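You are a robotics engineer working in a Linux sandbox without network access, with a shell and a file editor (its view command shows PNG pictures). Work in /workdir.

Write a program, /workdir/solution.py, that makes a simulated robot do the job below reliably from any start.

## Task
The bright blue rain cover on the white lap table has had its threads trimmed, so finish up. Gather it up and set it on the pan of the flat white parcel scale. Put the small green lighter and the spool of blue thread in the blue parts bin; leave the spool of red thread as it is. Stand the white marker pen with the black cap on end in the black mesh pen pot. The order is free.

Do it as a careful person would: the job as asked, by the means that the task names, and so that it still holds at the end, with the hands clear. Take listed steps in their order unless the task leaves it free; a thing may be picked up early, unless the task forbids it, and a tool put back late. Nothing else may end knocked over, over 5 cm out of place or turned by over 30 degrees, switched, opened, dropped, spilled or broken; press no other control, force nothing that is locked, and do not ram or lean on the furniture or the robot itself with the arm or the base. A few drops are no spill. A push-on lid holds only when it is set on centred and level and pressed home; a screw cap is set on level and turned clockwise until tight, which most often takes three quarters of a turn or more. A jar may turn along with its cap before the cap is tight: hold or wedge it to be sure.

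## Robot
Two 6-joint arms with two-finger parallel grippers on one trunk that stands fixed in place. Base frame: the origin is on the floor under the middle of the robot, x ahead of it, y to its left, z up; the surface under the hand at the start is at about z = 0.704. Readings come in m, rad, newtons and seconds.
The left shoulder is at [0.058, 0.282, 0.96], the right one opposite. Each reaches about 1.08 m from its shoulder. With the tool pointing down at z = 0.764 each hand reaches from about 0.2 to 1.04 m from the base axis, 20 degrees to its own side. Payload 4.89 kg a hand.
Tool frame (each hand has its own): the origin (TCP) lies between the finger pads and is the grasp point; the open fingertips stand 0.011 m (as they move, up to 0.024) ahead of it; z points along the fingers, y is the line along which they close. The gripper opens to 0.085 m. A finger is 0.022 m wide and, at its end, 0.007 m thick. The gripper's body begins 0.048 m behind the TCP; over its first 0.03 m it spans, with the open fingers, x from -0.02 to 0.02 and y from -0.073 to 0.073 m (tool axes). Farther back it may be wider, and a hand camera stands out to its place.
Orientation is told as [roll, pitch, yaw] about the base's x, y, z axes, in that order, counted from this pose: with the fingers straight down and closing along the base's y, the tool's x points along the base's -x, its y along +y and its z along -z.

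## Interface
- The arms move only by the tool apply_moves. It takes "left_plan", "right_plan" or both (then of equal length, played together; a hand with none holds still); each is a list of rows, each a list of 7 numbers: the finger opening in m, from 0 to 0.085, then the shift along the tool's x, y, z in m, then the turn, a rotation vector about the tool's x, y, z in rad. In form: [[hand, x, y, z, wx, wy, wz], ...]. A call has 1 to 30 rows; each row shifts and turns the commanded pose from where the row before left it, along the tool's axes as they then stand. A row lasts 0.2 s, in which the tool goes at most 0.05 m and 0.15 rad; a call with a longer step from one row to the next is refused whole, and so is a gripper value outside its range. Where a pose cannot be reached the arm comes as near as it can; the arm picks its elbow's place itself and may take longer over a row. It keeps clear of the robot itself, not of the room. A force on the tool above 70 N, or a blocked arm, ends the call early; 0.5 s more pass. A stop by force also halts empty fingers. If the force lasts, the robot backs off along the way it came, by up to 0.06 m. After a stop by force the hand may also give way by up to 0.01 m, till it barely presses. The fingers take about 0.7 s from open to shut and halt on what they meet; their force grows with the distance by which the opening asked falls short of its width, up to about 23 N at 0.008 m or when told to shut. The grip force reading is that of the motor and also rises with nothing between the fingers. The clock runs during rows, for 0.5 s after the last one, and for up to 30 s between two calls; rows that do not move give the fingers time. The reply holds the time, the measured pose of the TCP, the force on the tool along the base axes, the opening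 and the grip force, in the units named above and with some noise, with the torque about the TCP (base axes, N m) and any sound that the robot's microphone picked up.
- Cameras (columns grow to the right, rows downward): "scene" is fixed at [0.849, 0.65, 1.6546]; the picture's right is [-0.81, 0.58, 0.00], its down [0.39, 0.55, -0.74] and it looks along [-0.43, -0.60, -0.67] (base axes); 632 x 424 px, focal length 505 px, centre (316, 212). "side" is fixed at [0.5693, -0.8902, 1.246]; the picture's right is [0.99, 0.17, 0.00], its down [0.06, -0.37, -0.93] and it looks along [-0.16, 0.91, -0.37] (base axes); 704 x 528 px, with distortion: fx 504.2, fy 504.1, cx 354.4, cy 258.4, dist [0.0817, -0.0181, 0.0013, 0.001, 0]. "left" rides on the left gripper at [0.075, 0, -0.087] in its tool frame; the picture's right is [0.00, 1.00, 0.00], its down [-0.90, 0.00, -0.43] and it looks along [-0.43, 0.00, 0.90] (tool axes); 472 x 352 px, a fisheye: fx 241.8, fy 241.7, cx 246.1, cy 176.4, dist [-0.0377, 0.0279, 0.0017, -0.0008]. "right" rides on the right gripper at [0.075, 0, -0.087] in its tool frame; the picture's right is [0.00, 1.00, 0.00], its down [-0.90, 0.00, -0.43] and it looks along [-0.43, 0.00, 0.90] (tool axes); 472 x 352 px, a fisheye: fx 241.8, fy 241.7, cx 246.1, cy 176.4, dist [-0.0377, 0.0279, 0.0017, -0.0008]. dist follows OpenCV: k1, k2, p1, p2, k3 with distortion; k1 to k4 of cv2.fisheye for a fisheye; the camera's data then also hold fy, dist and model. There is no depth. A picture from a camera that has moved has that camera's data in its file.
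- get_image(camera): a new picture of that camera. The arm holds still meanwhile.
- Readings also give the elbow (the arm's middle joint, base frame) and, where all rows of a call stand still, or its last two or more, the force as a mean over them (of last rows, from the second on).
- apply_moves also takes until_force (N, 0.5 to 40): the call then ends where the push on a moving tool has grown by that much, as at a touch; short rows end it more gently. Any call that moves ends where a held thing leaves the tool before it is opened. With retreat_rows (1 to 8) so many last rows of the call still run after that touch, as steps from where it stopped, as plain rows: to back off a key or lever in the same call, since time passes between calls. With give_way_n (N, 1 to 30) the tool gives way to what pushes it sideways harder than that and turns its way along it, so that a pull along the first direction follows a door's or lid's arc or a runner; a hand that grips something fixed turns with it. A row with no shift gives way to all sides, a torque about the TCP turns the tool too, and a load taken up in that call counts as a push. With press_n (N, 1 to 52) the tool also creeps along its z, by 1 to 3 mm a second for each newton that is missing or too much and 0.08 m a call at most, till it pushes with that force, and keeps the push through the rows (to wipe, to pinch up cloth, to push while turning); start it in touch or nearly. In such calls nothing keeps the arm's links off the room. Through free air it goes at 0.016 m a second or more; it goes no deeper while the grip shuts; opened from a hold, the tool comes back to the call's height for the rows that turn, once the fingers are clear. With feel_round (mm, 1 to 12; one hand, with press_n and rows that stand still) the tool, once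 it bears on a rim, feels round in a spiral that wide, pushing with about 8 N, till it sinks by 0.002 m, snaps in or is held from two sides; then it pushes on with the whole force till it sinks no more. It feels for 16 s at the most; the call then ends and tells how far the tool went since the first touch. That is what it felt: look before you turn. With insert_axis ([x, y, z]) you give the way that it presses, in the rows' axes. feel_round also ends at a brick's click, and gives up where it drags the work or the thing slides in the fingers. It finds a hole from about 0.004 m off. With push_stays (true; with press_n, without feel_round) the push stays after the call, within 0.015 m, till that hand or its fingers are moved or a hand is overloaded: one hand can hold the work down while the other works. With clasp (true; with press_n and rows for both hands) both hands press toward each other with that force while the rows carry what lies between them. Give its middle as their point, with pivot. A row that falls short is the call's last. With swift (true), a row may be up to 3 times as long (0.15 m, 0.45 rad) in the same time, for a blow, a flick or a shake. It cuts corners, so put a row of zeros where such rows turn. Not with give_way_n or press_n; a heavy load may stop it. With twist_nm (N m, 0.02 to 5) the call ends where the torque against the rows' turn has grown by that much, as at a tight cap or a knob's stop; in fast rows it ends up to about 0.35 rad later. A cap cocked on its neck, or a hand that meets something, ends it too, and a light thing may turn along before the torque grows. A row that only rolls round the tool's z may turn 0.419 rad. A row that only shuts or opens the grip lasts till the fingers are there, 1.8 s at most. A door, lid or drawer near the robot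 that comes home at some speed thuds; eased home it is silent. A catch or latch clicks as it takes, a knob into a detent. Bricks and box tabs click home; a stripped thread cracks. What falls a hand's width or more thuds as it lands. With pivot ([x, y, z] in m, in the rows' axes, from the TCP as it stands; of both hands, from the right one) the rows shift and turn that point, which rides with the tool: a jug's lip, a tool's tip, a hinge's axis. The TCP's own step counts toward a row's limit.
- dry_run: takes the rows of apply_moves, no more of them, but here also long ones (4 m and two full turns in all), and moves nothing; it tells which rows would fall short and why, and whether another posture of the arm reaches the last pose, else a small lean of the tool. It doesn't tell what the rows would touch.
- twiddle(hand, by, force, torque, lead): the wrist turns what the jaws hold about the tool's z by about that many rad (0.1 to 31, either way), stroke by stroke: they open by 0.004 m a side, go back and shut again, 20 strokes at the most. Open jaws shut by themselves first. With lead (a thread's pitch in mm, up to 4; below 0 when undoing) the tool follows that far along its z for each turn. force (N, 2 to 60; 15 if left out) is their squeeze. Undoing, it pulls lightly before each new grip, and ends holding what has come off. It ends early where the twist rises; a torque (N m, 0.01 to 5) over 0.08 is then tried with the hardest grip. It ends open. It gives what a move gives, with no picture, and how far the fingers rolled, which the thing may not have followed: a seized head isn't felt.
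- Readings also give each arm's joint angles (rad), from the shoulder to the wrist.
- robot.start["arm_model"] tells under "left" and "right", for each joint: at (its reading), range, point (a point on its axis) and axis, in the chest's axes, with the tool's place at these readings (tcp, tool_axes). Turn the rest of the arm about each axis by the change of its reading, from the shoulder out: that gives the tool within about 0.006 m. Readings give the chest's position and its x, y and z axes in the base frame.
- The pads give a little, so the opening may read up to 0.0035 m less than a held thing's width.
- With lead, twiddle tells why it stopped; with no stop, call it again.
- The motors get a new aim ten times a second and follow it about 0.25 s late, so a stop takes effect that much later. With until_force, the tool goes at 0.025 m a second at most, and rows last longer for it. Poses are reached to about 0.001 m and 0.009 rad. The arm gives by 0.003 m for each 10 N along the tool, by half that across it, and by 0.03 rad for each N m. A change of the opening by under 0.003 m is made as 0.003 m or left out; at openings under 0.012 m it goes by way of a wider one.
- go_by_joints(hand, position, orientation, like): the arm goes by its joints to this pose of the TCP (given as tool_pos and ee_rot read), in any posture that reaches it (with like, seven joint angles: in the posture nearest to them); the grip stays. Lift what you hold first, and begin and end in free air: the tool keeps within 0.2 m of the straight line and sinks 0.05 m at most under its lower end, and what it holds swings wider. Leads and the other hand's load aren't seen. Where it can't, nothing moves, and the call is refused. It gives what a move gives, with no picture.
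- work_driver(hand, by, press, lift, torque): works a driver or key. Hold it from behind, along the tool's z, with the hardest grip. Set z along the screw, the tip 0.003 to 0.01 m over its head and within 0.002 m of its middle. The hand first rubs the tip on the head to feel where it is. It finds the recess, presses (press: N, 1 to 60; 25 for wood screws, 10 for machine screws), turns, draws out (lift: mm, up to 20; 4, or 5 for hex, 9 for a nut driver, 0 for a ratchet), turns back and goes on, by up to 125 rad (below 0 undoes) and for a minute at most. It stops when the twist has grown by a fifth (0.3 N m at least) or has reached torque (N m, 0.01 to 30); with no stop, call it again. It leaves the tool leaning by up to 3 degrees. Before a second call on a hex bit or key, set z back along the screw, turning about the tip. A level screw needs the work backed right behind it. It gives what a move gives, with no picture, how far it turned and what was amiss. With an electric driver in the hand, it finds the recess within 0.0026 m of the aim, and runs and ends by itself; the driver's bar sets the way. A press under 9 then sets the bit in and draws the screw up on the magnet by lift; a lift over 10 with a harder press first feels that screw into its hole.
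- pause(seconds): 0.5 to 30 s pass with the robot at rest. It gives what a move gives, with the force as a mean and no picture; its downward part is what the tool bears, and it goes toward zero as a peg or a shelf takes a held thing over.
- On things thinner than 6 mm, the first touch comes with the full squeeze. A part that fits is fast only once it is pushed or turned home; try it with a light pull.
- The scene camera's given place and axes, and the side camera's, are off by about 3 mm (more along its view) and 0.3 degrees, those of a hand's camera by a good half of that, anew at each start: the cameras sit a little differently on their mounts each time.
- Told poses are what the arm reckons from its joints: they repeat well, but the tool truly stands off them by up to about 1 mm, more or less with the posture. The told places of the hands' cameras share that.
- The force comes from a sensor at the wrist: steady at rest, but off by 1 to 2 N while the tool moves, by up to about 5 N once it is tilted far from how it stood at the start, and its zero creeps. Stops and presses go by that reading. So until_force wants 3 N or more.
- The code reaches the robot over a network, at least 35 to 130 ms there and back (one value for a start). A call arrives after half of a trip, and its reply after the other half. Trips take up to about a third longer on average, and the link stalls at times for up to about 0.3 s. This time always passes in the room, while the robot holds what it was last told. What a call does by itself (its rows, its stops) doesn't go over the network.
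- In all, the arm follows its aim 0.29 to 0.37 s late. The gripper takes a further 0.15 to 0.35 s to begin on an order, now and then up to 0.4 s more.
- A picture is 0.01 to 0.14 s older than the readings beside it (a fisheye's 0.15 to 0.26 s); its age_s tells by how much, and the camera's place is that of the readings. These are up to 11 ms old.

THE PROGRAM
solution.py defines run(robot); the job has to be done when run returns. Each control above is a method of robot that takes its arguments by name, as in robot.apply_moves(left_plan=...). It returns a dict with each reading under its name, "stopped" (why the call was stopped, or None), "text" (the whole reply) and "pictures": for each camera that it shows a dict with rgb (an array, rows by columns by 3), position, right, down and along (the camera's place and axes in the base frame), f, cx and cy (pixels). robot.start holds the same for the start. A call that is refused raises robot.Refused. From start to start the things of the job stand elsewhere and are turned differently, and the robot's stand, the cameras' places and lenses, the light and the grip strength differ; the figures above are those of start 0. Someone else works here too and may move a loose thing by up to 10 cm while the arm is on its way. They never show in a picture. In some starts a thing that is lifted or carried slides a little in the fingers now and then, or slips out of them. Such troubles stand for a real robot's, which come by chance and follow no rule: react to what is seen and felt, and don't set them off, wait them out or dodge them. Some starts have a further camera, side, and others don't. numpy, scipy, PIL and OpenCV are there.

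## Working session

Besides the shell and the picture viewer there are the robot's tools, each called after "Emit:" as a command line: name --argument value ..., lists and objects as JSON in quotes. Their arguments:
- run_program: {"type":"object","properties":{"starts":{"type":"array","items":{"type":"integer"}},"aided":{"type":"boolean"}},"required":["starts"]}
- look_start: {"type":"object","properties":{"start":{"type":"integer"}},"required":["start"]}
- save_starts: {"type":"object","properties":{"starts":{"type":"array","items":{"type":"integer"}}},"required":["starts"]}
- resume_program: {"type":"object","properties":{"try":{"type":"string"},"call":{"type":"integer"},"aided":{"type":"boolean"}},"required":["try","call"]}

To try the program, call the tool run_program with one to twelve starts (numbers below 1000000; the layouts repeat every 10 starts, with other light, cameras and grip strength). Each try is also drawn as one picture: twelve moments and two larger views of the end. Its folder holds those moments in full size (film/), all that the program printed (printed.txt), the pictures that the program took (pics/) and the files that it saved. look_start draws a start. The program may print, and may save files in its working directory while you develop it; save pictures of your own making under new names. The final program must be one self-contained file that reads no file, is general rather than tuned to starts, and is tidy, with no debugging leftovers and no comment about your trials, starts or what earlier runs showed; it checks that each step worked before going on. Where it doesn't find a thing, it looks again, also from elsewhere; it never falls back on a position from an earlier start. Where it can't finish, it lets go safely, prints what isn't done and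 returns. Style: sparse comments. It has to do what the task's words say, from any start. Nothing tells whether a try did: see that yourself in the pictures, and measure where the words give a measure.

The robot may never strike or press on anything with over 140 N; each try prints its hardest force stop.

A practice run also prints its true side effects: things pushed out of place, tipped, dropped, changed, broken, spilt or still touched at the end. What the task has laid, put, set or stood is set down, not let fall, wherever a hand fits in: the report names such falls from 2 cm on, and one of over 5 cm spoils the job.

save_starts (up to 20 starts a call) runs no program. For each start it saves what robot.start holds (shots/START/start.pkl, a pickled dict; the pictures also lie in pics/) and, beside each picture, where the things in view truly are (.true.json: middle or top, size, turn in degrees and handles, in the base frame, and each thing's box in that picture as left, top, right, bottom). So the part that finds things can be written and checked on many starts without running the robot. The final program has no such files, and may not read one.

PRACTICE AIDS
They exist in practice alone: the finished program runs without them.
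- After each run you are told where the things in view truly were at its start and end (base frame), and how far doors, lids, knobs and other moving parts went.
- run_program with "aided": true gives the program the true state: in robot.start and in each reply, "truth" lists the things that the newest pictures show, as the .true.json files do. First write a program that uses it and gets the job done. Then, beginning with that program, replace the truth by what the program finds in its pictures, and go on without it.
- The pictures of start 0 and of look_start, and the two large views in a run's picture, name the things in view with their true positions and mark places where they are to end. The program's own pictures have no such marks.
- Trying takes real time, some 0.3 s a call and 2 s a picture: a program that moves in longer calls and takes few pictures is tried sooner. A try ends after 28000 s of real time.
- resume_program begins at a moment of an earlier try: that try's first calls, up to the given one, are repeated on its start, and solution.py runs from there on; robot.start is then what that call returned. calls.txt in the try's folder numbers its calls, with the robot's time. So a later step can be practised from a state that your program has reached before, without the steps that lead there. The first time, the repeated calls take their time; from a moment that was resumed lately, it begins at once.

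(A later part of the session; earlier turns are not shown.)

Emit:
run_program --starts '[120,121,122,123,124,125,126,127,128,129]' --aided true

```text
start 120: the program ran to its end; ended at 313 s after 176 calls; force stops 0; side effects: none; picture: runs/012_start120/film.png
truly, at the start (base frame, m): marker pen middle [0.442, -0.176, 0.709], turned -145.0 degrees; pen pot middle [0.363, -0.311, 0.749], turned 115.0 degrees; thread spool middle [0.29, 0.085, 0.721], turned 9.0 degrees; parts bin middle [0.324, 0.344, 0.762], turned 161.0 degrees; thread lighter middle [0.416, 0.15, 0.706], turned 51.0 degrees; bright blue rain cover middle [0.894, 0.033, 0.96], its own corners (two of the hem, then the upper outer ends) [[0.809, 0.119, 0.967], [0.803, -0.018, 0.959], [0.954, -0.12, 0.971], [0.999, 0.147, 0.959]], the middle of its top edge [0.983, 0.017, 0.953], 90% lying open; parcel scale pan top [0.388, -0.03, 0.718], turned -90.0 degrees; bottle cap middle [0.558, -0.458, 0.891], turned 110.0 degrees; lap table middle [0.852, -0.051, 0.931], turned -90.0 degrees; water bottle middle [0.558, -0.458, 0.799], turned 110.0 degrees; mains cord middle [0.591, 0.306, 0.708]; scouring sponge middle [0.968, -0.249, 0.963]
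truly, at the end (base frame, m): marker pen middle [0.368, -0.324, 0.769], turned -68.0 degrees; pen pot middle [0.363, -0.311, 0.749], turned 115.0 degrees; thread spool middle [0.331, 0.384, 0.725], turned 125.0 degrees; parts bin middle [0.324, 0.344, 0.763], turned 161.0 degrees; thread lighter middle [0.302, 0.299, 0.71], turned 26.0 degrees; bright blue rain cover middle [0.387, -0.037, 0.746], its own corners (two of the hem, then the upper outer ends) [[0.385, 0.049, 0.73], [0.325, -0.024, 0.72], [0.327, -0.121, 0.726], [0.401, -0.085, 0.718]], the middle of its top edge [0.444, -0.089, 0.784], 39% lying open; parcel scale pan top [0.388, -0.03, 0.718], turned -90.0 degrees; bottle cap middle [0.558, -0.458, 0.891], turned 110.0 degrees
truly, parts that move: parcel scale tare button slides from 0 (shut) to 2 (open) mm: -0 at the start, -0 to -0 on the way, -0 at the end; left folding leg turns from 0 (shut) to 96 (open) degrees: -0 at the start, -0 to -0 on the way, -0 at the end; right folding leg turns from 0 (shut) to 96 (open) degrees: -0 at the start, -0 to -0 on the way, 0 at the end
All done.

start 121: the program ran to its end; ended at 328 s after 186 calls; force stops 0; side effects: none; picture: runs/012_start121/film.png
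truly, at the start (base frame, m): marker pen middle [0.38, -0.305, 0.709], turned -108.0 degrees; pen pot middle [0.272, -0.41, 0.749], turned -47.0 degrees; thread spool middle [0.49, 0.333, 0.721], turned 127.0 degrees; parts bin middle [0.326, 0.391, 0.762], turned 6.0 degrees; thread lighter middle [0.303, 0.174, 0.706], turned 90.0 degrees; bright blue rain cover middle [0.894, 0.033, 0.96], its own corners (two of the hem, then the upper outer ends) [[0.809, 0.119, 0.967], [0.803, -0.018, 0.959], [0.954, -0.12, 0.971], [0.999, 0.147, 0.959]], the middle of its top edge [0.983, 0.017, 0.953], 90% lying open; parcel scale pan top [0.388, -0.03, 0.718], turned -90.0 degrees; bottle cap middle [0.558, -0.458, 0.891], turned 110.0 degrees; mains cord middle [0.591, 0.306, 0.708]; mains plug middle [0.65, 0.085, 0.725], turned -90.0 degrees; left folding leg middle [0.85, 0.182, 0.774], turned to -0.0 degrees (shut 0.0, open 96.0); USB connector middle [0.598, 0.422, 0.703], turned 90.0 degrees; lap table middle [0.852, -0.051, 0.931], turned -90.0 degrees
truly, at the end (base frame, m): marker pen middle [0.265, -0.404, 0.771], turned 130.0 degrees; pen pot middle [0.272, -0.41, 0.749], turned -47.0 degrees; thread spool middle [0.301, 0.431, 0.725], turned 71.0 degrees; parts bin middle [0.326, 0.391, 0.763], turned 6.0 degrees; thread lighter middle [0.318, 0.347, 0.71], turned 51.0 degrees; bright blue rain cover middle [0.374, -0.041, 0.746], its own corners (two of the hem, then the upper outer ends) [[0.345, 0.043, 0.727], [0.353, 0.008, 0.718], [0.32, -0.081, 0.718], [0.392, -0.085, 0.725]], the middle of its top edge [0.413, -0.098, 0.804], 35% lying open; parcel scale pan top [0.388, -0.03, 0.718], turned -90.0 degrees; bottle cap middle [0.558, -0.458, 0.891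], turned 110.0 degrees
truly, parts that move: left folding leg turns from 0 (shut) to 96 (open) degrees: -0 at the start, -0 to 0.1 on the way, 0.1 at the end; parcel scale tare button slides from 0 (shut) to 2 (open) mm: -0 at the start, -0 to -0 on the way, -0 at the end; long power strip switch turns from -11 (shut) to 11 (open) degrees: 11 at the start, 11 to 11 on the way, 11 at the end; right folding leg turns from 0 (shut) to 96 (open) degrees: -0 at the start, -0 to -0 on the way, -0 at the end
All done.

start 122: the program ran to its end; ended at 422 s after 242 calls; force stops 0; side effects: none; picture: runs/012_start122/film.png
truly, at the start (base frame, m): marker pen middle [0.291, -0.248, 0.709], turned 121.0 degrees; pen pot middle [0.278, -0.386, 0.749], turned -44.0 degrees; thread spool middle [0.333, 0.101, 0.721], turned -167.0 degrees; parts bin middle [0.295, 0.328, 0.763], turned 53.0 degrees; thread lighter middle [0.256, 0.138, 0.706], turned -21.0 degrees; bright blue rain cover middle [0.844, -0.017, 0.96], its own corners (two of the hem, then the upper outer ends) [[0.759, 0.07, 0.967], [0.753, -0.068, 0.959], [0.904, -0.17, 0.971], [0.949, 0.097, 0.959]], the middle of its top edge [0.933, -0.033, 0.953], 90% lying open; parcel scale pan top [0.338, -0.08, 0.718], turned -90.0 degrees; bottle cap middle [0.508, -0.508, 0.891], turned 110.0 degrees; parcel scale tare button middle [0.234, -0.135, 0.719], slid to -0.0 (shut 0.0, open 0.002); parcel scale middle [0.32, -0.08, 0.709], turned -90.0 degrees; mains cord middle [0.541, 0.256, 0.708]; water bottle middle [0.508, -0.508, 0.799], turned 110.0 degrees; thread spool middle [0.35, -0.52, 0.721], turned -90.0 degrees; USB connector middle [0.548, 0.372, 0.703], turned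 91.0 degrees; USB charger middle [0.536, 0.496, 0.748], turned -95.0 degrees; white extension plug middle [0.54, 0.538, 0.73], turned -95.0 degrees
truly, at the end (base frame, m): marker pen middle [0.279, -0.386, 0.771], turned -147.0 degrees; pen pot middle [0.278, -0.386, 0.749], turned -44.0 degrees; thread spool middle [0.316, 0.318, 0.718], turned 97.0 degrees; parts bin middle [0.295, 0.328, 0.763], turned 53.0 degrees; thread lighter middle [0.256, 0.357, 0.71], turned 4.0 degrees; bright blue rain cover middle [0.333, -0.085, 0.745], its own corners (two of the hem, then the upper outer ends) [[0.266, -0.071, 0.718], [0.274, -0.127, 0.745], [0.361, -0.157, 0.721], [0.39, -0.076, 0.723]], the middle of its top edge [0.396, -0.032, 0.755], 33% lying open; parcel scale pan top [0.338, -0.08, 0.718], turned -90.0 degrees; bottle cap middle [0.508, -0.508, 0.891], turned 110.0 degrees
truly, parts that move: parcel scale tare button slides from 0 (shut) to 2 (open) mm: -0 at the start, -0 to -0 on the way, -0 at the end; left folding leg turns from 0 (shut) to 96 (open) degrees: -0 at the start, -0 to -0 on the way, 0 at the end; right folding leg turns from 0 (shut) to 96 (open) degrees: -0 at the start, -0 to -0 on the way, -0 at the end
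Retreating: the spool slipped out
All done.

start 123: the program ran to its end; ended at 456 s after 270 calls; force stops 0; side effects: spool bin was pushed out of place; picture: runs/012_start123/film.png
truly, at the start (base frame, m): marker pen middle [0.446, -0.174, 0.71], turned -8.0 degrees; pen pot middle [0.313, -0.485, 0.749], turned 1.0 degrees; thread spool middle [0.45, 0.206, 0.721], turned -176.0 degrees; parts bin middle [0.335, 0.388, 0.762], turned -61.0 degrees; thread lighter middle [0.299, 0.186, 0.706], turned 160.0 degrees; bright blue rain cover middle [0.894, 0.033, 0.96], its own corners (two of the hem, then the upper outer ends) [[0.809, 0.12, 0.967], [0.803, -0.018, 0.959], [0.954, -0.12, 0.971], [0.999, 0.147, 0.959]], the middle of its top edge [0.983, 0.017, 0.953], 90% lying open; parcel scale pan top [0.388, -0.03, 0.718], turned -90.0 degrees
truly, at the end (base frame, m): marker pen middle [0.312, -0.484, 0.771], turned 171.0 degrees; pen pot middle [0.313, -0.485, 0.749], turned 2.0 degrees; thread spool middle [0.288, 0.517, 0.718], turned -164.0 degrees; parts bin middle [0.306, 0.507, 0.762], turned -71.0 degrees; thread lighter middle [0.249, 0.48, 0.71], turned -106.0 degrees; bright blue rain cover middle [0.391, -0.019, 0.744], its own corners (two of the hem, then the upper outer ends) [[0.417, 0.04, 0.751], [0.43, 0.0, 0.734], [0.433, 0.051, 0.719], [0.399, -0.073, 0.718]], the middle of its top edge [0.324, -0.026, 0.727], 35% lying open; parcel scale pan top [0.388, -0.03, 0.718], turned -90.0 degrees; bottle cap middle [0.558, -0.458, 0.891], turned 110.0 degrees
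truly, parts that move: parcel scale tare button slides from 0 (shut) to 2 (open) mm: -0 at the start, -0 to -0 on the way, -0 at the end; left folding leg turns from 0 (shut) to 96 (open) degrees: -0 at the start, -0 to -0 on the way, 0 at the end; long power strip switch turns from -11 (shut) to 11 (open) degrees: 11 at the start, 11 to 11 on the way, 11 at the end; right folding leg turns from 0 (shut) to 96 (open) degrees: -0 at the start, -0 to -0 on the way, -0 at the end
Retreating: the spool slipped out
Retreating: the right hand did not arrive: out of reach
Could not retreat: the right hand did not arrive: out of reach
Retreating: there is no room for the hand
Retreating: the left hand did not arrive: stopped in row 10 (left hand): the held thing le
All done.

start 124: the program ran to its end; ended at 270 s after 169 calls; force stops 0; side effects: none; picture: runs/012_start124/film.png
truly, at the start (base frame, m): marker pen middle [0.359, -0.058, 0.709], turned -100.0 degrees; pen pot middle [0.359, -0.216, 0.749], turned 153.0 degrees; thread spool middle [0.675, 0.373, 0.721], turned -43.0 degrees; parts bin middle [0.873, 0.337, 0.762], turned -38.0 degrees; thread lighter middle [0.685, 0.254, 0.706], turned -152.0 degrees; bright blue rain cover middle [0.938, -0.255, 0.96], its own corners (two of the hem, then the upper outer ends) [[0.939, -0.134, 0.967], [0.838, -0.227, 0.959], [0.872, -0.406, 0.971], [1.093, -0.249, 0.959]], the middle of its top edge [0.99, -0.33, 0.953], 90% lying open; parcel scale pan top [0.536, 0.058, 0.718], turned -135.0 degrees; bottle cap middle [0.354, -0.365, 0.891], turned 65.0 degrees; lap table middle [0.849, -0.285, 0.931], turned -135.0 degrees
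truly, at the end (base frame, m): marker pen middle [0.363, -0.216, 0.771], turned -80.0 degrees; pen pot middle [0.359, -0.216, 0.749], turned 153.0 degrees; thread spool middle [0.879, 0.38, 0.725], turned -141.0 degrees; parts bin middle [0.873, 0.337, 0.763], turned -38.0 degrees; thread lighter middle [0.844, 0.313, 0.71], turned -83.0 degrees; bright blue rain cover middle [0.535, 0.051, 0.748], its own corners (two of the hem, then the upper outer ends) [[0.46, 0.073, 0.721], [0.506, -0.016, 0.749], [0.545, -0.022, 0.719], [0.602, 0.053, 0.719]], the middle of its top edge [0.604, 0.091, 0.769], 34% lying open; parcel scale pan top [0.536, 0.058, 0.718], turned -135.0 degrees; scouring sponge middle [0.792, -0.507, 0.963]
truly, parts that move: parcel scale tare button slides from 0 (shut) to 2 (open) mm: -0 at the start, -0 to -0 on the way, -0 at the end; right folding leg turns from 0 (shut) to 96 (open) degrees: -0 at the start, -0 to -0 on the way, -0 at the end; left folding leg turns from 0 (shut) to 96 (open) degrees: -0 at the start, -0 to -0 on the way, 0 at the end
All done.

start 125: the program ran to its end; ended at 262 s after 169 calls; force stops 0; side effects: none; picture: runs/012_start125/film.png
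truly, at the start (base frame, m): marker pen middle [0.32, -0.011, 0.709], turned 54.0 degrees; pen pot middle [0.355, -0.132, 0.749], turned 169.0 degrees; thread spool middle [0.615, 0.325, 0.721], turned -142.0 degrees; parts bin middle [0.818, 0.402, 0.762], turned 158.0 degrees; thread lighter middle [0.556, 0.273, 0.706], turned 72.0 degrees; bright blue rain cover middle [0.938, -0.255, 0.96], its own corners (two of the hem, then the upper outer ends) [[0.939, -0.134, 0.967], [0.838, -0.227, 0.959], [0.872, -0.406, 0.971], [1.093, -0.249, 0.959]], the middle of its top edge [0.99, -0.33, 0.953], 90% lying open; parcel scale pan top [0.536, 0.058, 0.718], turned -135.0 degrees; bottle cap middle [0.354, -0.365, 0.891], turned 65.0 degrees
truly, at the end (base frame, m): marker pen middle [0.357, -0.129, 0.771], turned -72.0 degrees; pen pot middle [0.355, -0.132, 0.749], turned 169.0 degrees; thread spool middle [0.797, 0.346, 0.725], turned -59.0 degrees; parts bin middle [0.818, 0.402, 0.763], turned 158.0 degrees; thread lighter middle [0.822, 0.444, 0.71], turned -67.0 degrees; bright blue rain cover middle [0.534, 0.052, 0.744], its own corners (two of the hem, then the upper outer ends) [[0.454, 0.055, 0.723], [0.537, -0.023, 0.723], [0.55, 0.007, 0.718], [0.617, 0.093, 0.719]], the middle of its top edge [0.601, 0.097, 0.767], 34% lying open; parcel scale pan top [0.536, 0.058, 0.718], turned -135.0 degrees; scouring sponge middle [0.792, -0.507, 0.963]
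truly, parts that move: parcel scale tare button slides from 0 (shut) to 2 (open) mm: -0 at the start, -0 to -0 on the way, -0 at the end; right folding leg turns from 0 (shut) to 96 (open) degrees: -0 at the start, -0 to -0 on the way, -0 at the end; left folding leg turns from 0 (shut) to 96 (open) degrees: -0 at the start, -0 to -0 on the way, 0 at the end
All done.

start 126: the program ran to its end; ended at 337 s after 196 calls; force stops 0; side effects: none; picture: runs/012_start126/film.png
truly, at the start (base frame, m): marker pen middle [0.332, -0.239, 0.709], turned -14.0 degrees; pen pot middle [0.284, -0.337, 0.749], turned 84.0 degrees; thread spool middle [0.368, 0.072, 0.721], turned 168.0 degrees; parts bin middle [0.333, 0.387, 0.762], turned 65.0 degrees; thread lighter middle [0.367, 0.209, 0.706], turned 133.0 degrees; bright blue rain cover middle [0.844, -0.017, 0.96], its own corners (two of the hem, then the upper outer ends) [[0.759, 0.07, 0.967], [0.753, -0.068, 0.959], [0.904, -0.17, 0.971], [0.949, 0.097, 0.959]], the middle of its top edge [0.933, -0.033, 0.953], 90% lying open; parcel scale pan top [0.338, -0.08, 0.718], turned -90.0 degrees; lap table middle [0.802, -0.101, 0.931], turned -90.0 degrees; mains cord middle [0.541, 0.256, 0.708]; bottle cap middle [0.508, -0.508, 0.891], turned 110.0 degrees; left folding leg middle [0.8, 0.133, 0.774], turned to -0.0 degrees (shut 0.0, open 96.0); USB connector middle [0.548, 0.372, 0.703], turned 91.0 degrees; USB charger middle [0.536, 0.496, 0.748], turned -95.0 degrees; mains plug middle [0.6, 0.035, 0.725], turned -90.0 degrees; packed parcel middle [0.642, 0.458, 0.717]; scouring sponge middle [0.919, -0.298, 0.963]
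truly, at the end (base frame, m): marker pen middle [0.284, -0.337, 0.771], turned -86.0 degrees; pen pot middle [0.284, -0.337, 0.749], turned 84.0 degrees; thread spool middle [0.299, 0.418, 0.725], turned 136.0 degrees; parts bin middle [0.333, 0.387, 0.763], turned 65.0 degrees; thread lighter middle [0.364, 0.375, 0.71], turned -54.0 degrees; bright blue rain cover middle [0.339, -0.088, 0.743], its own corners (two of the hem, then the upper outer ends) [[0.266, -0.054, 0.718], [0.307, -0.151, 0.732], [0.381, -0.163, 0.718], [0.402, -0.099, 0.722]], the middle of its top edge [0.406, -0.036, 0.764], 38% lying open; parcel scale pan top [0.338, -0.08, 0.718], turned -90.0 degrees; bottle cap middle [0.508, -0.508, 0.891], turned 110.0 degrees
truly, parts that move: left folding leg turns from 0 (shut) to 96 (open) degrees: -0 at the start, -0 to -0 on the way, -0 at the end; parcel scale tare button slides from 0 (shut) to 2 (open) mm: -0 at the start, -0 to -0 on the way, -0 at the end; right folding leg turns from 0 (shut) to 96 (open) degrees: -0 at the start, -0 to -0 on the way, -0 at the end
Retreating: the fingers missed the spool
All done.

start 127: the program ran to its end; ended at 329 s after 207 calls; force stops 0; side effects: none; picture: runs/012_start127/film.png
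truly, at the start (base frame, m): marker pen middle [0.277, -0.141, 0.709], turned 76.0 degrees; pen pot middle [0.477, -0.153, 0.749], turned -103.0 degrees; thread spool middle [0.75, 0.348, 0.721], turned 37.0 degrees; parts bin middle [0.934, 0.401, 0.762], turned 169.0 degrees; thread lighter middle [0.815, 0.119, 0.706], turned 45.0 degrees; bright blue rain cover middle [1.009, -0.255, 0.96], its own corners (two of the hem, then the upper outer ends) [[1.01, -0.134, 0.967], [0.909, -0.227, 0.959], [0.943, -0.406, 0.971], [1.164, -0.249, 0.959]], the middle of its top edge [1.061, -0.33, 0.953], 90% lying open; parcel scale pan top [0.607, 0.058, 0.718], turned -135.0 degrees; bottle cap middle [0.424, -0.365, 0.891], turned 65.0 degrees; water bottle middle [0.424, -0.365, 0.799], turned 65.0 degrees; parcel scale tare button middle [0.494, 0.093, 0.719], slid to -0.0 (shut 0.0, open 0.002)
truly, at the end (base frame, m): marker pen middle [0.483, -0.152, 0.771], turned -15.0 degrees; pen pot middle [0.477, -0.153, 0.749], turned -103.0 degrees; thread spool middle [0.937, 0.445, 0.725], turned -50.0 degrees; parts bin middle [0.934, 0.401, 0.763], turned 169.0 degrees; thread lighter middle [0.942, 0.351, 0.71], turned 124.0 degrees; bright blue rain cover middle [0.606, 0.049, 0.745], its own corners (two of the hem, then the upper outer ends) [[0.532, 0.064, 0.736], [0.591, -0.007, 0.724], [0.559, 0.044, 0.719], [0.662, 0.092, 0.718]], the middle of its top edge [0.682, 0.029, 0.737], 35% lying open; parcel scale pan top [0.607, 0.058, 0.718], turned -135.0 degrees; scouring sponge middle [0.863, -0.507, 0.963]
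truly, parts that move: parcel scale tare button slides from 0 (shut) to 2 (open) mm: -0 at the start, -0 to -0 on the way, -0 at the end; left folding leg turns from 0 (shut) to 96 (open) degrees: -0 at the start, -0 to -0 on the way, 0 at the end; right folding leg turns from 0 (shut) to 96 (open) degrees: -0 at the start, -0 to -0 on the way, -0 at the end
Retreating: the fingers missed the marker
Retreating: the right hand did not arrive: stopped in row 14 (right hand): the held thing 
All done.

start 128: the program ran to its end; ended at 267 s after 172 calls; force stops 0; side effects: none; picture: runs/012_start128/film.png
truly, at the start (base frame, m): marker pen middle [0.377, -0.217, 0.709], turned 127.0 degrees; pen pot middle [0.27, -0.109, 0.749], turned 45.0 degrees; thread spool middle [0.689, 0.016, 0.721], turned -118.0 degrees; parts bin middle [0.856, 0.279, 0.762], turned -3.0 degrees; thread lighter middle [0.575, 0.192, 0.706], turned -14.0 degrees; bright blue rain cover middle [0.938, -0.326, 0.96], its own corners (two of the hem, then the upper outer ends) [[0.94, -0.204, 0.967], [0.838, -0.298, 0.959], [0.872, -0.476, 0.971], [1.093, -0.32, 0.959]], the middle of its top edge [0.99, -0.4, 0.953], 90% lying open; parcel scale pan top [0.536, -0.013, 0.718], turned -135.0 degrees; lap table middle [0.849, -0.356, 0.931], turned -135.0 degrees; bottle cap middle [0.354, -0.436, 0.891], turned 65.0 degrees; scouring sponge middle [0.792, -0.578, 0.963]; right folding leg middle [0.684, -0.518, 0.774], turned to -0.0 degrees (shut 0.0, open 96.0); water bottle middle [0.354, -0.436, 0.799], turned 65.0 degrees
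truly, at the end (base frame, m): marker pen middle [0.257, -0.12, 0.77], turned 27.0 degrees; pen pot middle [0.27, -0.109, 0.749], turned 45.0 degrees; thread spool middle [0.863, 0.321, 0.725], turned -166.0 degrees; parts bin middle [0.856, 0.279, 0.763], turned -3.0 degrees; thread lighter middle [0.854, 0.244, 0.71], turned -63.0 degrees; bright blue rain cover middle [0.541, -0.021, 0.746], its own corners (two of the hem, then the upper outer ends) [[0.466, -0.004, 0.72], [0.549, -0.081, 0.727], [0.525, -0.065, 0.718], [0.622, -0.024, 0.722]], the middle of its top edge [0.598, -0.006, 0.789], 29% lying open; parcel scale pan top [0.536, -0.013, 0.718], turned -135.0 degrees; scouring sponge middle [0.792, -0.577, 0.963]
truly, parts that move: right folding leg turns from 0 (shut) to 96 (open) degrees: -0 at the start, -0 to -0 on the way, -0 at the end; parcel scale tare button slides from 0 (shut) to 2 (open) mm: -0 at the start, -0 to -0 on the way, -0 at the end; left folding leg turns from 0 (shut) to 96 (open) degrees: -0 at the start, -0 to 0.1 on the way, 0.1 at the end
All done.

start 129: the program ran to its end; ended at 289 s after 172 calls; force stops 0; side effects: none; picture: runs/012_start129/film.png
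truly, at the start (base frame, m): marker pen middle [0.344, -0.091, 0.709], turned -134.0 degrees; pen pot middle [0.226, -0.112, 0.749], turned 39.0 degrees; thread spool middle [0.65, 0.146, 0.721], turned 26.0 degrees; parts bin middle [0.798, 0.346, 0.762], turned -139.0 degrees; thread lighter middle [0.652, 0.282, 0.706], turned -76.0 degrees; bright blue rain cover middle [0.938, -0.255, 0.96], its own corners (two of the hem, then the upper outer ends) [[0.939, -0.134, 0.967], [0.838, -0.227, 0.959], [0.872, -0.406, 0.971], [1.093, -0.249, 0.959]], the middle of its top edge [0.99, -0.33, 0.953], 90% lying open; parcel scale pan top [0.536, 0.058, 0.718], turned -135.0 degrees; bottle cap middle [0.354, -0.365, 0.891], turned 65.0 degrees; lap table middle [0.849, -0.285, 0.931], turned -135.0 degrees; parcel scale middle [0.523, 0.071, 0.709], turned -135.0 degrees; parcel scale tare button middle [0.424, 0.093, 0.719], slid to -0.0 (shut 0.0, open 0.002)
truly, at the end (base frame, m): marker pen middle [0.228, -0.113, 0.771], turned 159.0 degrees; pen pot middle [0.226, -0.112, 0.749], turned 39.0 degrees; thread spool middle [0.808, 0.307, 0.725], turned 128.0 degrees; parts bin middle [0.798, 0.346, 0.763], turned -139.0 degrees; thread lighter middle [0.749, 0.363, 0.71], turned -4.0 degrees; bright blue rain cover middle [0.55, 0.06, 0.741], its own corners (two of the hem, then the upper outer ends) [[0.467, 0.039, 0.725], [0.55, 0.01, 0.718], [0.549, 0.04, 0.718], [0.608, 0.122, 0.701]], the middle of its top edge [0.63, 0.064, 0.754], 38% lying open; parcel scale pan top [0.536, 0.058, 0.718], turned -135.0 degrees; scouring sponge middle [0.792, -0.507, 0.963]
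truly, parts that move: parcel scale tare button slides from 0 (shut) to 2 (open) mm: -0 at the start, -0 to -0 on the way, -0 at the end; left folding leg turns from 0 (shut) to 96 (open) degrees: -0 at the start, -0 to -0 on the way, 0 at the end
All done.
```

```bash
cd /workdir; ls; ls runs | tail -30; wc -l src/*.py
```

```text
__pycache__
build.sh
dev
pics
runs
shots
solution.py
src
start0
009_start100
009_start101
009_start102
009_start103
009_start104
009_start105
009_start107
009_start108
009_start109
010_start110
010_start111
010_start112
010_start113
010_start114
010_start115
010_start116
010_start117
010_start118
010_start119
011_start112
012_start120
012_start121
012_start122
012_start123
012_start124
012_start125
012_start126
012_start127
012_start128
012_start129
   78 src/0_head.py
  407 src/1_see.py
   98 src/2_room.py
  165 src/3_arm.py
  562 src/4_job.py
 1310 total
```

```bash
cd /workdir; cat src/3_arm.py
```

```text
# ---------------------------------------------------------------- the arms

def attitude(yaw, lean=0.0, toward=None):
    """Tool axes, turned by yaw from the start pose, then with the fingertips leaning toward a heading."""
    yaw, lean, toward = np.broadcast_arrays(yaw, lean, yaw if toward is None else toward)
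    return turn(lean[..., None] * heading(toward - np.pi / 2)) @ turn(yaw[..., None] * UP) @ TOOL_DOWN


def tip(opening):
    """How far the fingertips stand ahead of the TCP."""
    return 0.024 - 2.3 * (opening - 0.01) ** 2


def tcp_height(axes, opening):
    """Height of the TCP over a surface that the fingertips touch."""
    return tip(opening) * -axes[..., 2, 2] + 0.011 * np.abs(axes[..., 2, 0]) \
        + (opening / 2 + 0.007) * np.abs(axes[..., 2, 1])


def hand_balls(opening):
    """The hand as balls (x, y, z, radius) in the tool's axes."""
    balls = [(0, 0, z, 0.04) for z in (-0.125, -0.15, -0.18)] + [(0, 0, z, 0.052) for z in (-0.21, -0.25, -0.28)]
    balls += [(0.08, 0, -0.097, 0.023), (0.052, 0, -0.112, 0.009), (-0.042, 0, -0.092, 0.019), (-0.042, 0, -0.108, 0.019)]
    for s in (-1, 1):
        balls += [(x, s * (opening / 2 + 0.004), tip(opening) - z, 0.005) for x in (-0.007, 0.007) for z in (0.005, 0.02)]
        balls += [(0, s * (opening / 2 + 0.018), tip(opening) - 0.049, 0.013), (0, s * 0.018, -0.072, 0.023),
                  (0, s * (0.04 + 0.3 * opening), -0.048, 0.01),
                  (0, s * (0.058 + 0.05 * opening), -0.063 - 0.25 * opening, 0.007)]
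    return np.array(balls)


class Arm:
    """One arm: its geometry, its readings and its moves. A pose is (position, axes) of the TCP."""

    def __init__(self, robot, name):
        self.robot, self.name, self.reply = robot, name, robot.start
        self.order, self.load, self.hanging = OPEN, NOTHING, NOTHING
        model = robot.start["arm_model"][name]
        point, across = np.array(model["point"]), np.array(model["axis"][1])
        self.base = point[0] + robot.start["chest position"]
        self.offsets = (point - point[0]) @ across
        flat = point - np.outer(self.offsets, across)
        self.upper, self.fore = np.linalg.norm(flat[[3, 4]] - flat[[1, 3]], axis=1)
        self.wrist = abs((point[6] - point[4]) @ model["axis"][5])
        self.hand = (model["tcp"] - point[5]) @ np.array(model["tool_axes"])[:, 2]
        self.limits = np.array(model["range"])[[1, 3, 4]]

    @property
    def pose(self):
        axes = Rotation.from_euler("xyz", self.reply[f"{self.name}_ee_rot"]).as_matrix() @ TOOL_DOWN
        return np.array(self.reply[f"{self.name}_tool_pos"]), axes

    @property
    def opening(self):
        return self.reply[f"{self.name}_grip_width"]

    def facing(self, point):
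        """Heading of the arm's plane when the wrist is at a point."""
        v = point - self.base
        return bearing(v) - np.arcsin(np.clip(self.offsets[6] / np.hypot(v[..., 0], v[..., 1]), -1, 1))

    def posture(self, position, axes):
        """For poses: how far (rad) they stay from the joints' ends, and the links as balls."""
        centre = position - self.hand * axes[..., 2]
        angle = self.facing(centre)
        ahead, across = heading(angle), heading(angle + np.pi / 2)
        link = np.cross(axes[..., 2], across)
        bent = np.linalg.norm(link, axis=-1)
        link /= bent[..., None] + 1e-9
        wrist = centre - self.wrist * link
        out, up = ((wrist - self.base) * ahead).sum(-1), wrist[..., 2] - self.base[2]
        cosine = (out ** 2 + up ** 2 - self.upper ** 2 - self.fore ** 2) / (2 * self.upper * self.fore)
        bend = np.arccos(np.clip(cosine, -1, 1))
        lift = np.arctan2(out, up) - np.arctan2(self.fore * np.sin(bend), self.upper + self.fore * np.cos(bend))
        nod = lift + bend + np.pi / 2 - np.arctan2((link * ahead).sum(-1), link[..., 2])
        roll = np.arccos(np.clip(-(axes[..., 0] * link).sum(-1), -1, 1))
        room = [np.minimum(q - low, high - q) for q, (low, high) in zip((lift, bend, nod), self.limits)]
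        slack = np.min(room + [2.95 - roll, bent - 0.2, 5 * (((centre - self.base) * ahead).sum(-1) - 0.09)], 0)
        elbow = self.base + self.upper * (np.sin(lift)[..., None] * ahead + np.cos(lift)[..., None] * UP)
        end = wrist + (self.offsets[3] - self.offsets[6]) * across
        balls = [self.base + t * (elbow - self.base) + self.offsets[1] * across for t in (0.6, 0.8, 1)]
        balls += [(1 - t) * (elbow + self.offsets[3] * across) + t * end for t in np.linspace(0, 1, 6)]
        return slack, np.stack(balls + [wrist, (wrist + end) / 2], -2)

    def balls(self, position, axes, opening, load=None):
        """Centres and radii of links, hand and load at poses."""
        local = np.vstack([hand_balls(opening), self.load if load is None else load])
        links = self.posture(position, axes)[1]
        centres = [links, position[..., None, :] + local[:, :3] @ np.swapaxes(axes, -1, -2),
                   position[..., None, :] + self.hanging[:, :3]]
        return np.concatenate(centres, -2), np.concatenate([np.full(links.shape[-2], 0.06), local[:, 3], self.hanging[:, 3]])

    def within_reach(self, position, axes):
        """The position, drawn in toward the shoulder or out from it as far as needed."""
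        out = heading(bearing(position - self.base))
        for shift in sorted(np.arange(-0.5, 0.25, 0.01), key=abs):
            if self.posture(position + shift * out, axes)[0] > 0.25:
                return position + shift * out
        return position

    def between(self, a, b, shares):
        """Poses on the way from a to b that keep the wrist from winding up."""
        ends = []
        for position, axes in (a, b):
            swing = np.cross(-UP, axes[:, 2])
            swing *= np.arccos(np.clip(-axes[2, 2], -1, 1)) / (np.linalg.norm(swing) + 1e-9)
            facing = self.facing(position - self.hand * axes[:, 2])
            ends.append([*position, *swing, facing + wrap(bearing(-(turn(-swing) @ axes)[:, 0]) - facing)])
        ends = np.array(ends)
        mixed = ends[0] + np.outer(shares, ends[1] - ends[0])
        return mixed[:, :3], turn(mixed[:, 3:6]) @ turn(np.outer(mixed[:, 6], UP)) @ TOOL_DOWN

    def rows(self, a, b, shares, opening=None):
        positions, axes = self.between(a, b, shares)
        shifts = np.einsum("nji,nj->ni", axes[:-1], np.diff(positions, axis=0))
        turns = Rotation.from_matrix(np.swapaxes(axes[:-1], 1, 2) @ axes[1:]).as_rotvec()
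        return np.column_stack([np.full(len(shifts), self.order if opening is None else opening), shifts, turns])

    def eased_rows(self, goal, step=0.048, at_least=2):
        rough = self.rows(self.pose, goal, np.linspace(0, 1, 21))
        longest = max(np.linalg.norm(rough[:, 1:4], axis=1).max() / step, np.linalg.norm(rough[:, 4:], axis=1).max() / 0.14)
        t = np.linspace(0, 1, max(at_least, int(20 * 1.5 * longest) + 1) + 1)
        return self.rows(self.pose, goal, t * t * (3 - 2 * t))

    def play(self, rows, **options):
        """Runs rows and tells why they were stopped, if they were."""
        for i in range(0, len(rows), 30):
            self.reply = self.robot.apply_moves(**{f"{self.name}_plan": np.asarray(rows)[i:i + 30].tolist()}, **options)
            if self.reply["stopped"]:
                return self.reply["stopped"]
        return None

    def move(self, position, axes=None):
        goal = np.asarray(position), self.pose[1] if axes is None else axes
        stopped = self.play(self.eased_rows(goal, 0.048 if self.order > 0.01 else 0.035))
        if stopped or np.linalg.norm(self.pose[0] - goal[0]) > 0.015:
            raise Trouble(f"the {self.name} hand did not arrive: {stopped or 'out of reach'}")

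    def feel(self, position, axes=None, force=4.0):
        """Goes slowly toward a place and tells whether it touched something on the way."""
        goal = np.asarray(position), self.pose[1] if axes is None else axes
        count = int(np.linalg.norm(goal[0] - self.pose[0]) / 0.005) + 2
        return bool(self.play(self.rows(self.pose, goal, np.linspace(0, 1, count + 1)), until_force=force))

    def fingers(self, opening):
        self.order = opening
        self.play([[opening, 0, 0, 0, 0, 0, 0]] * 2)
        return self.opening

    def can_follow(self, poses, opening):
        """Asks the robot whether it gets through these poses without meeting itself."""
        poses = [self.pose] + list(poses)
        shares = np.linspace(0, 1, min(5, 30 // (len(poses) - 1)) + 1)
        rows = np.vstack([self.rows(a, b, shares, opening) for a, b in zip(poses, poses[1:])])
        try:
            return "fall short" not in self.robot.dry_run(**{f"{self.name}_plan": rows.tolist()})["text"]
        except self.robot.Refused:
            return False

    def picture(self):
        position, axes = self.pose
        held = np.column_stack([position + self.load[:, :3] @ axes.T, self.load[:, 3]])
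        return View(self.robot.get_image(camera=self.name)["pictures"][self.name], self.opening, held)
```

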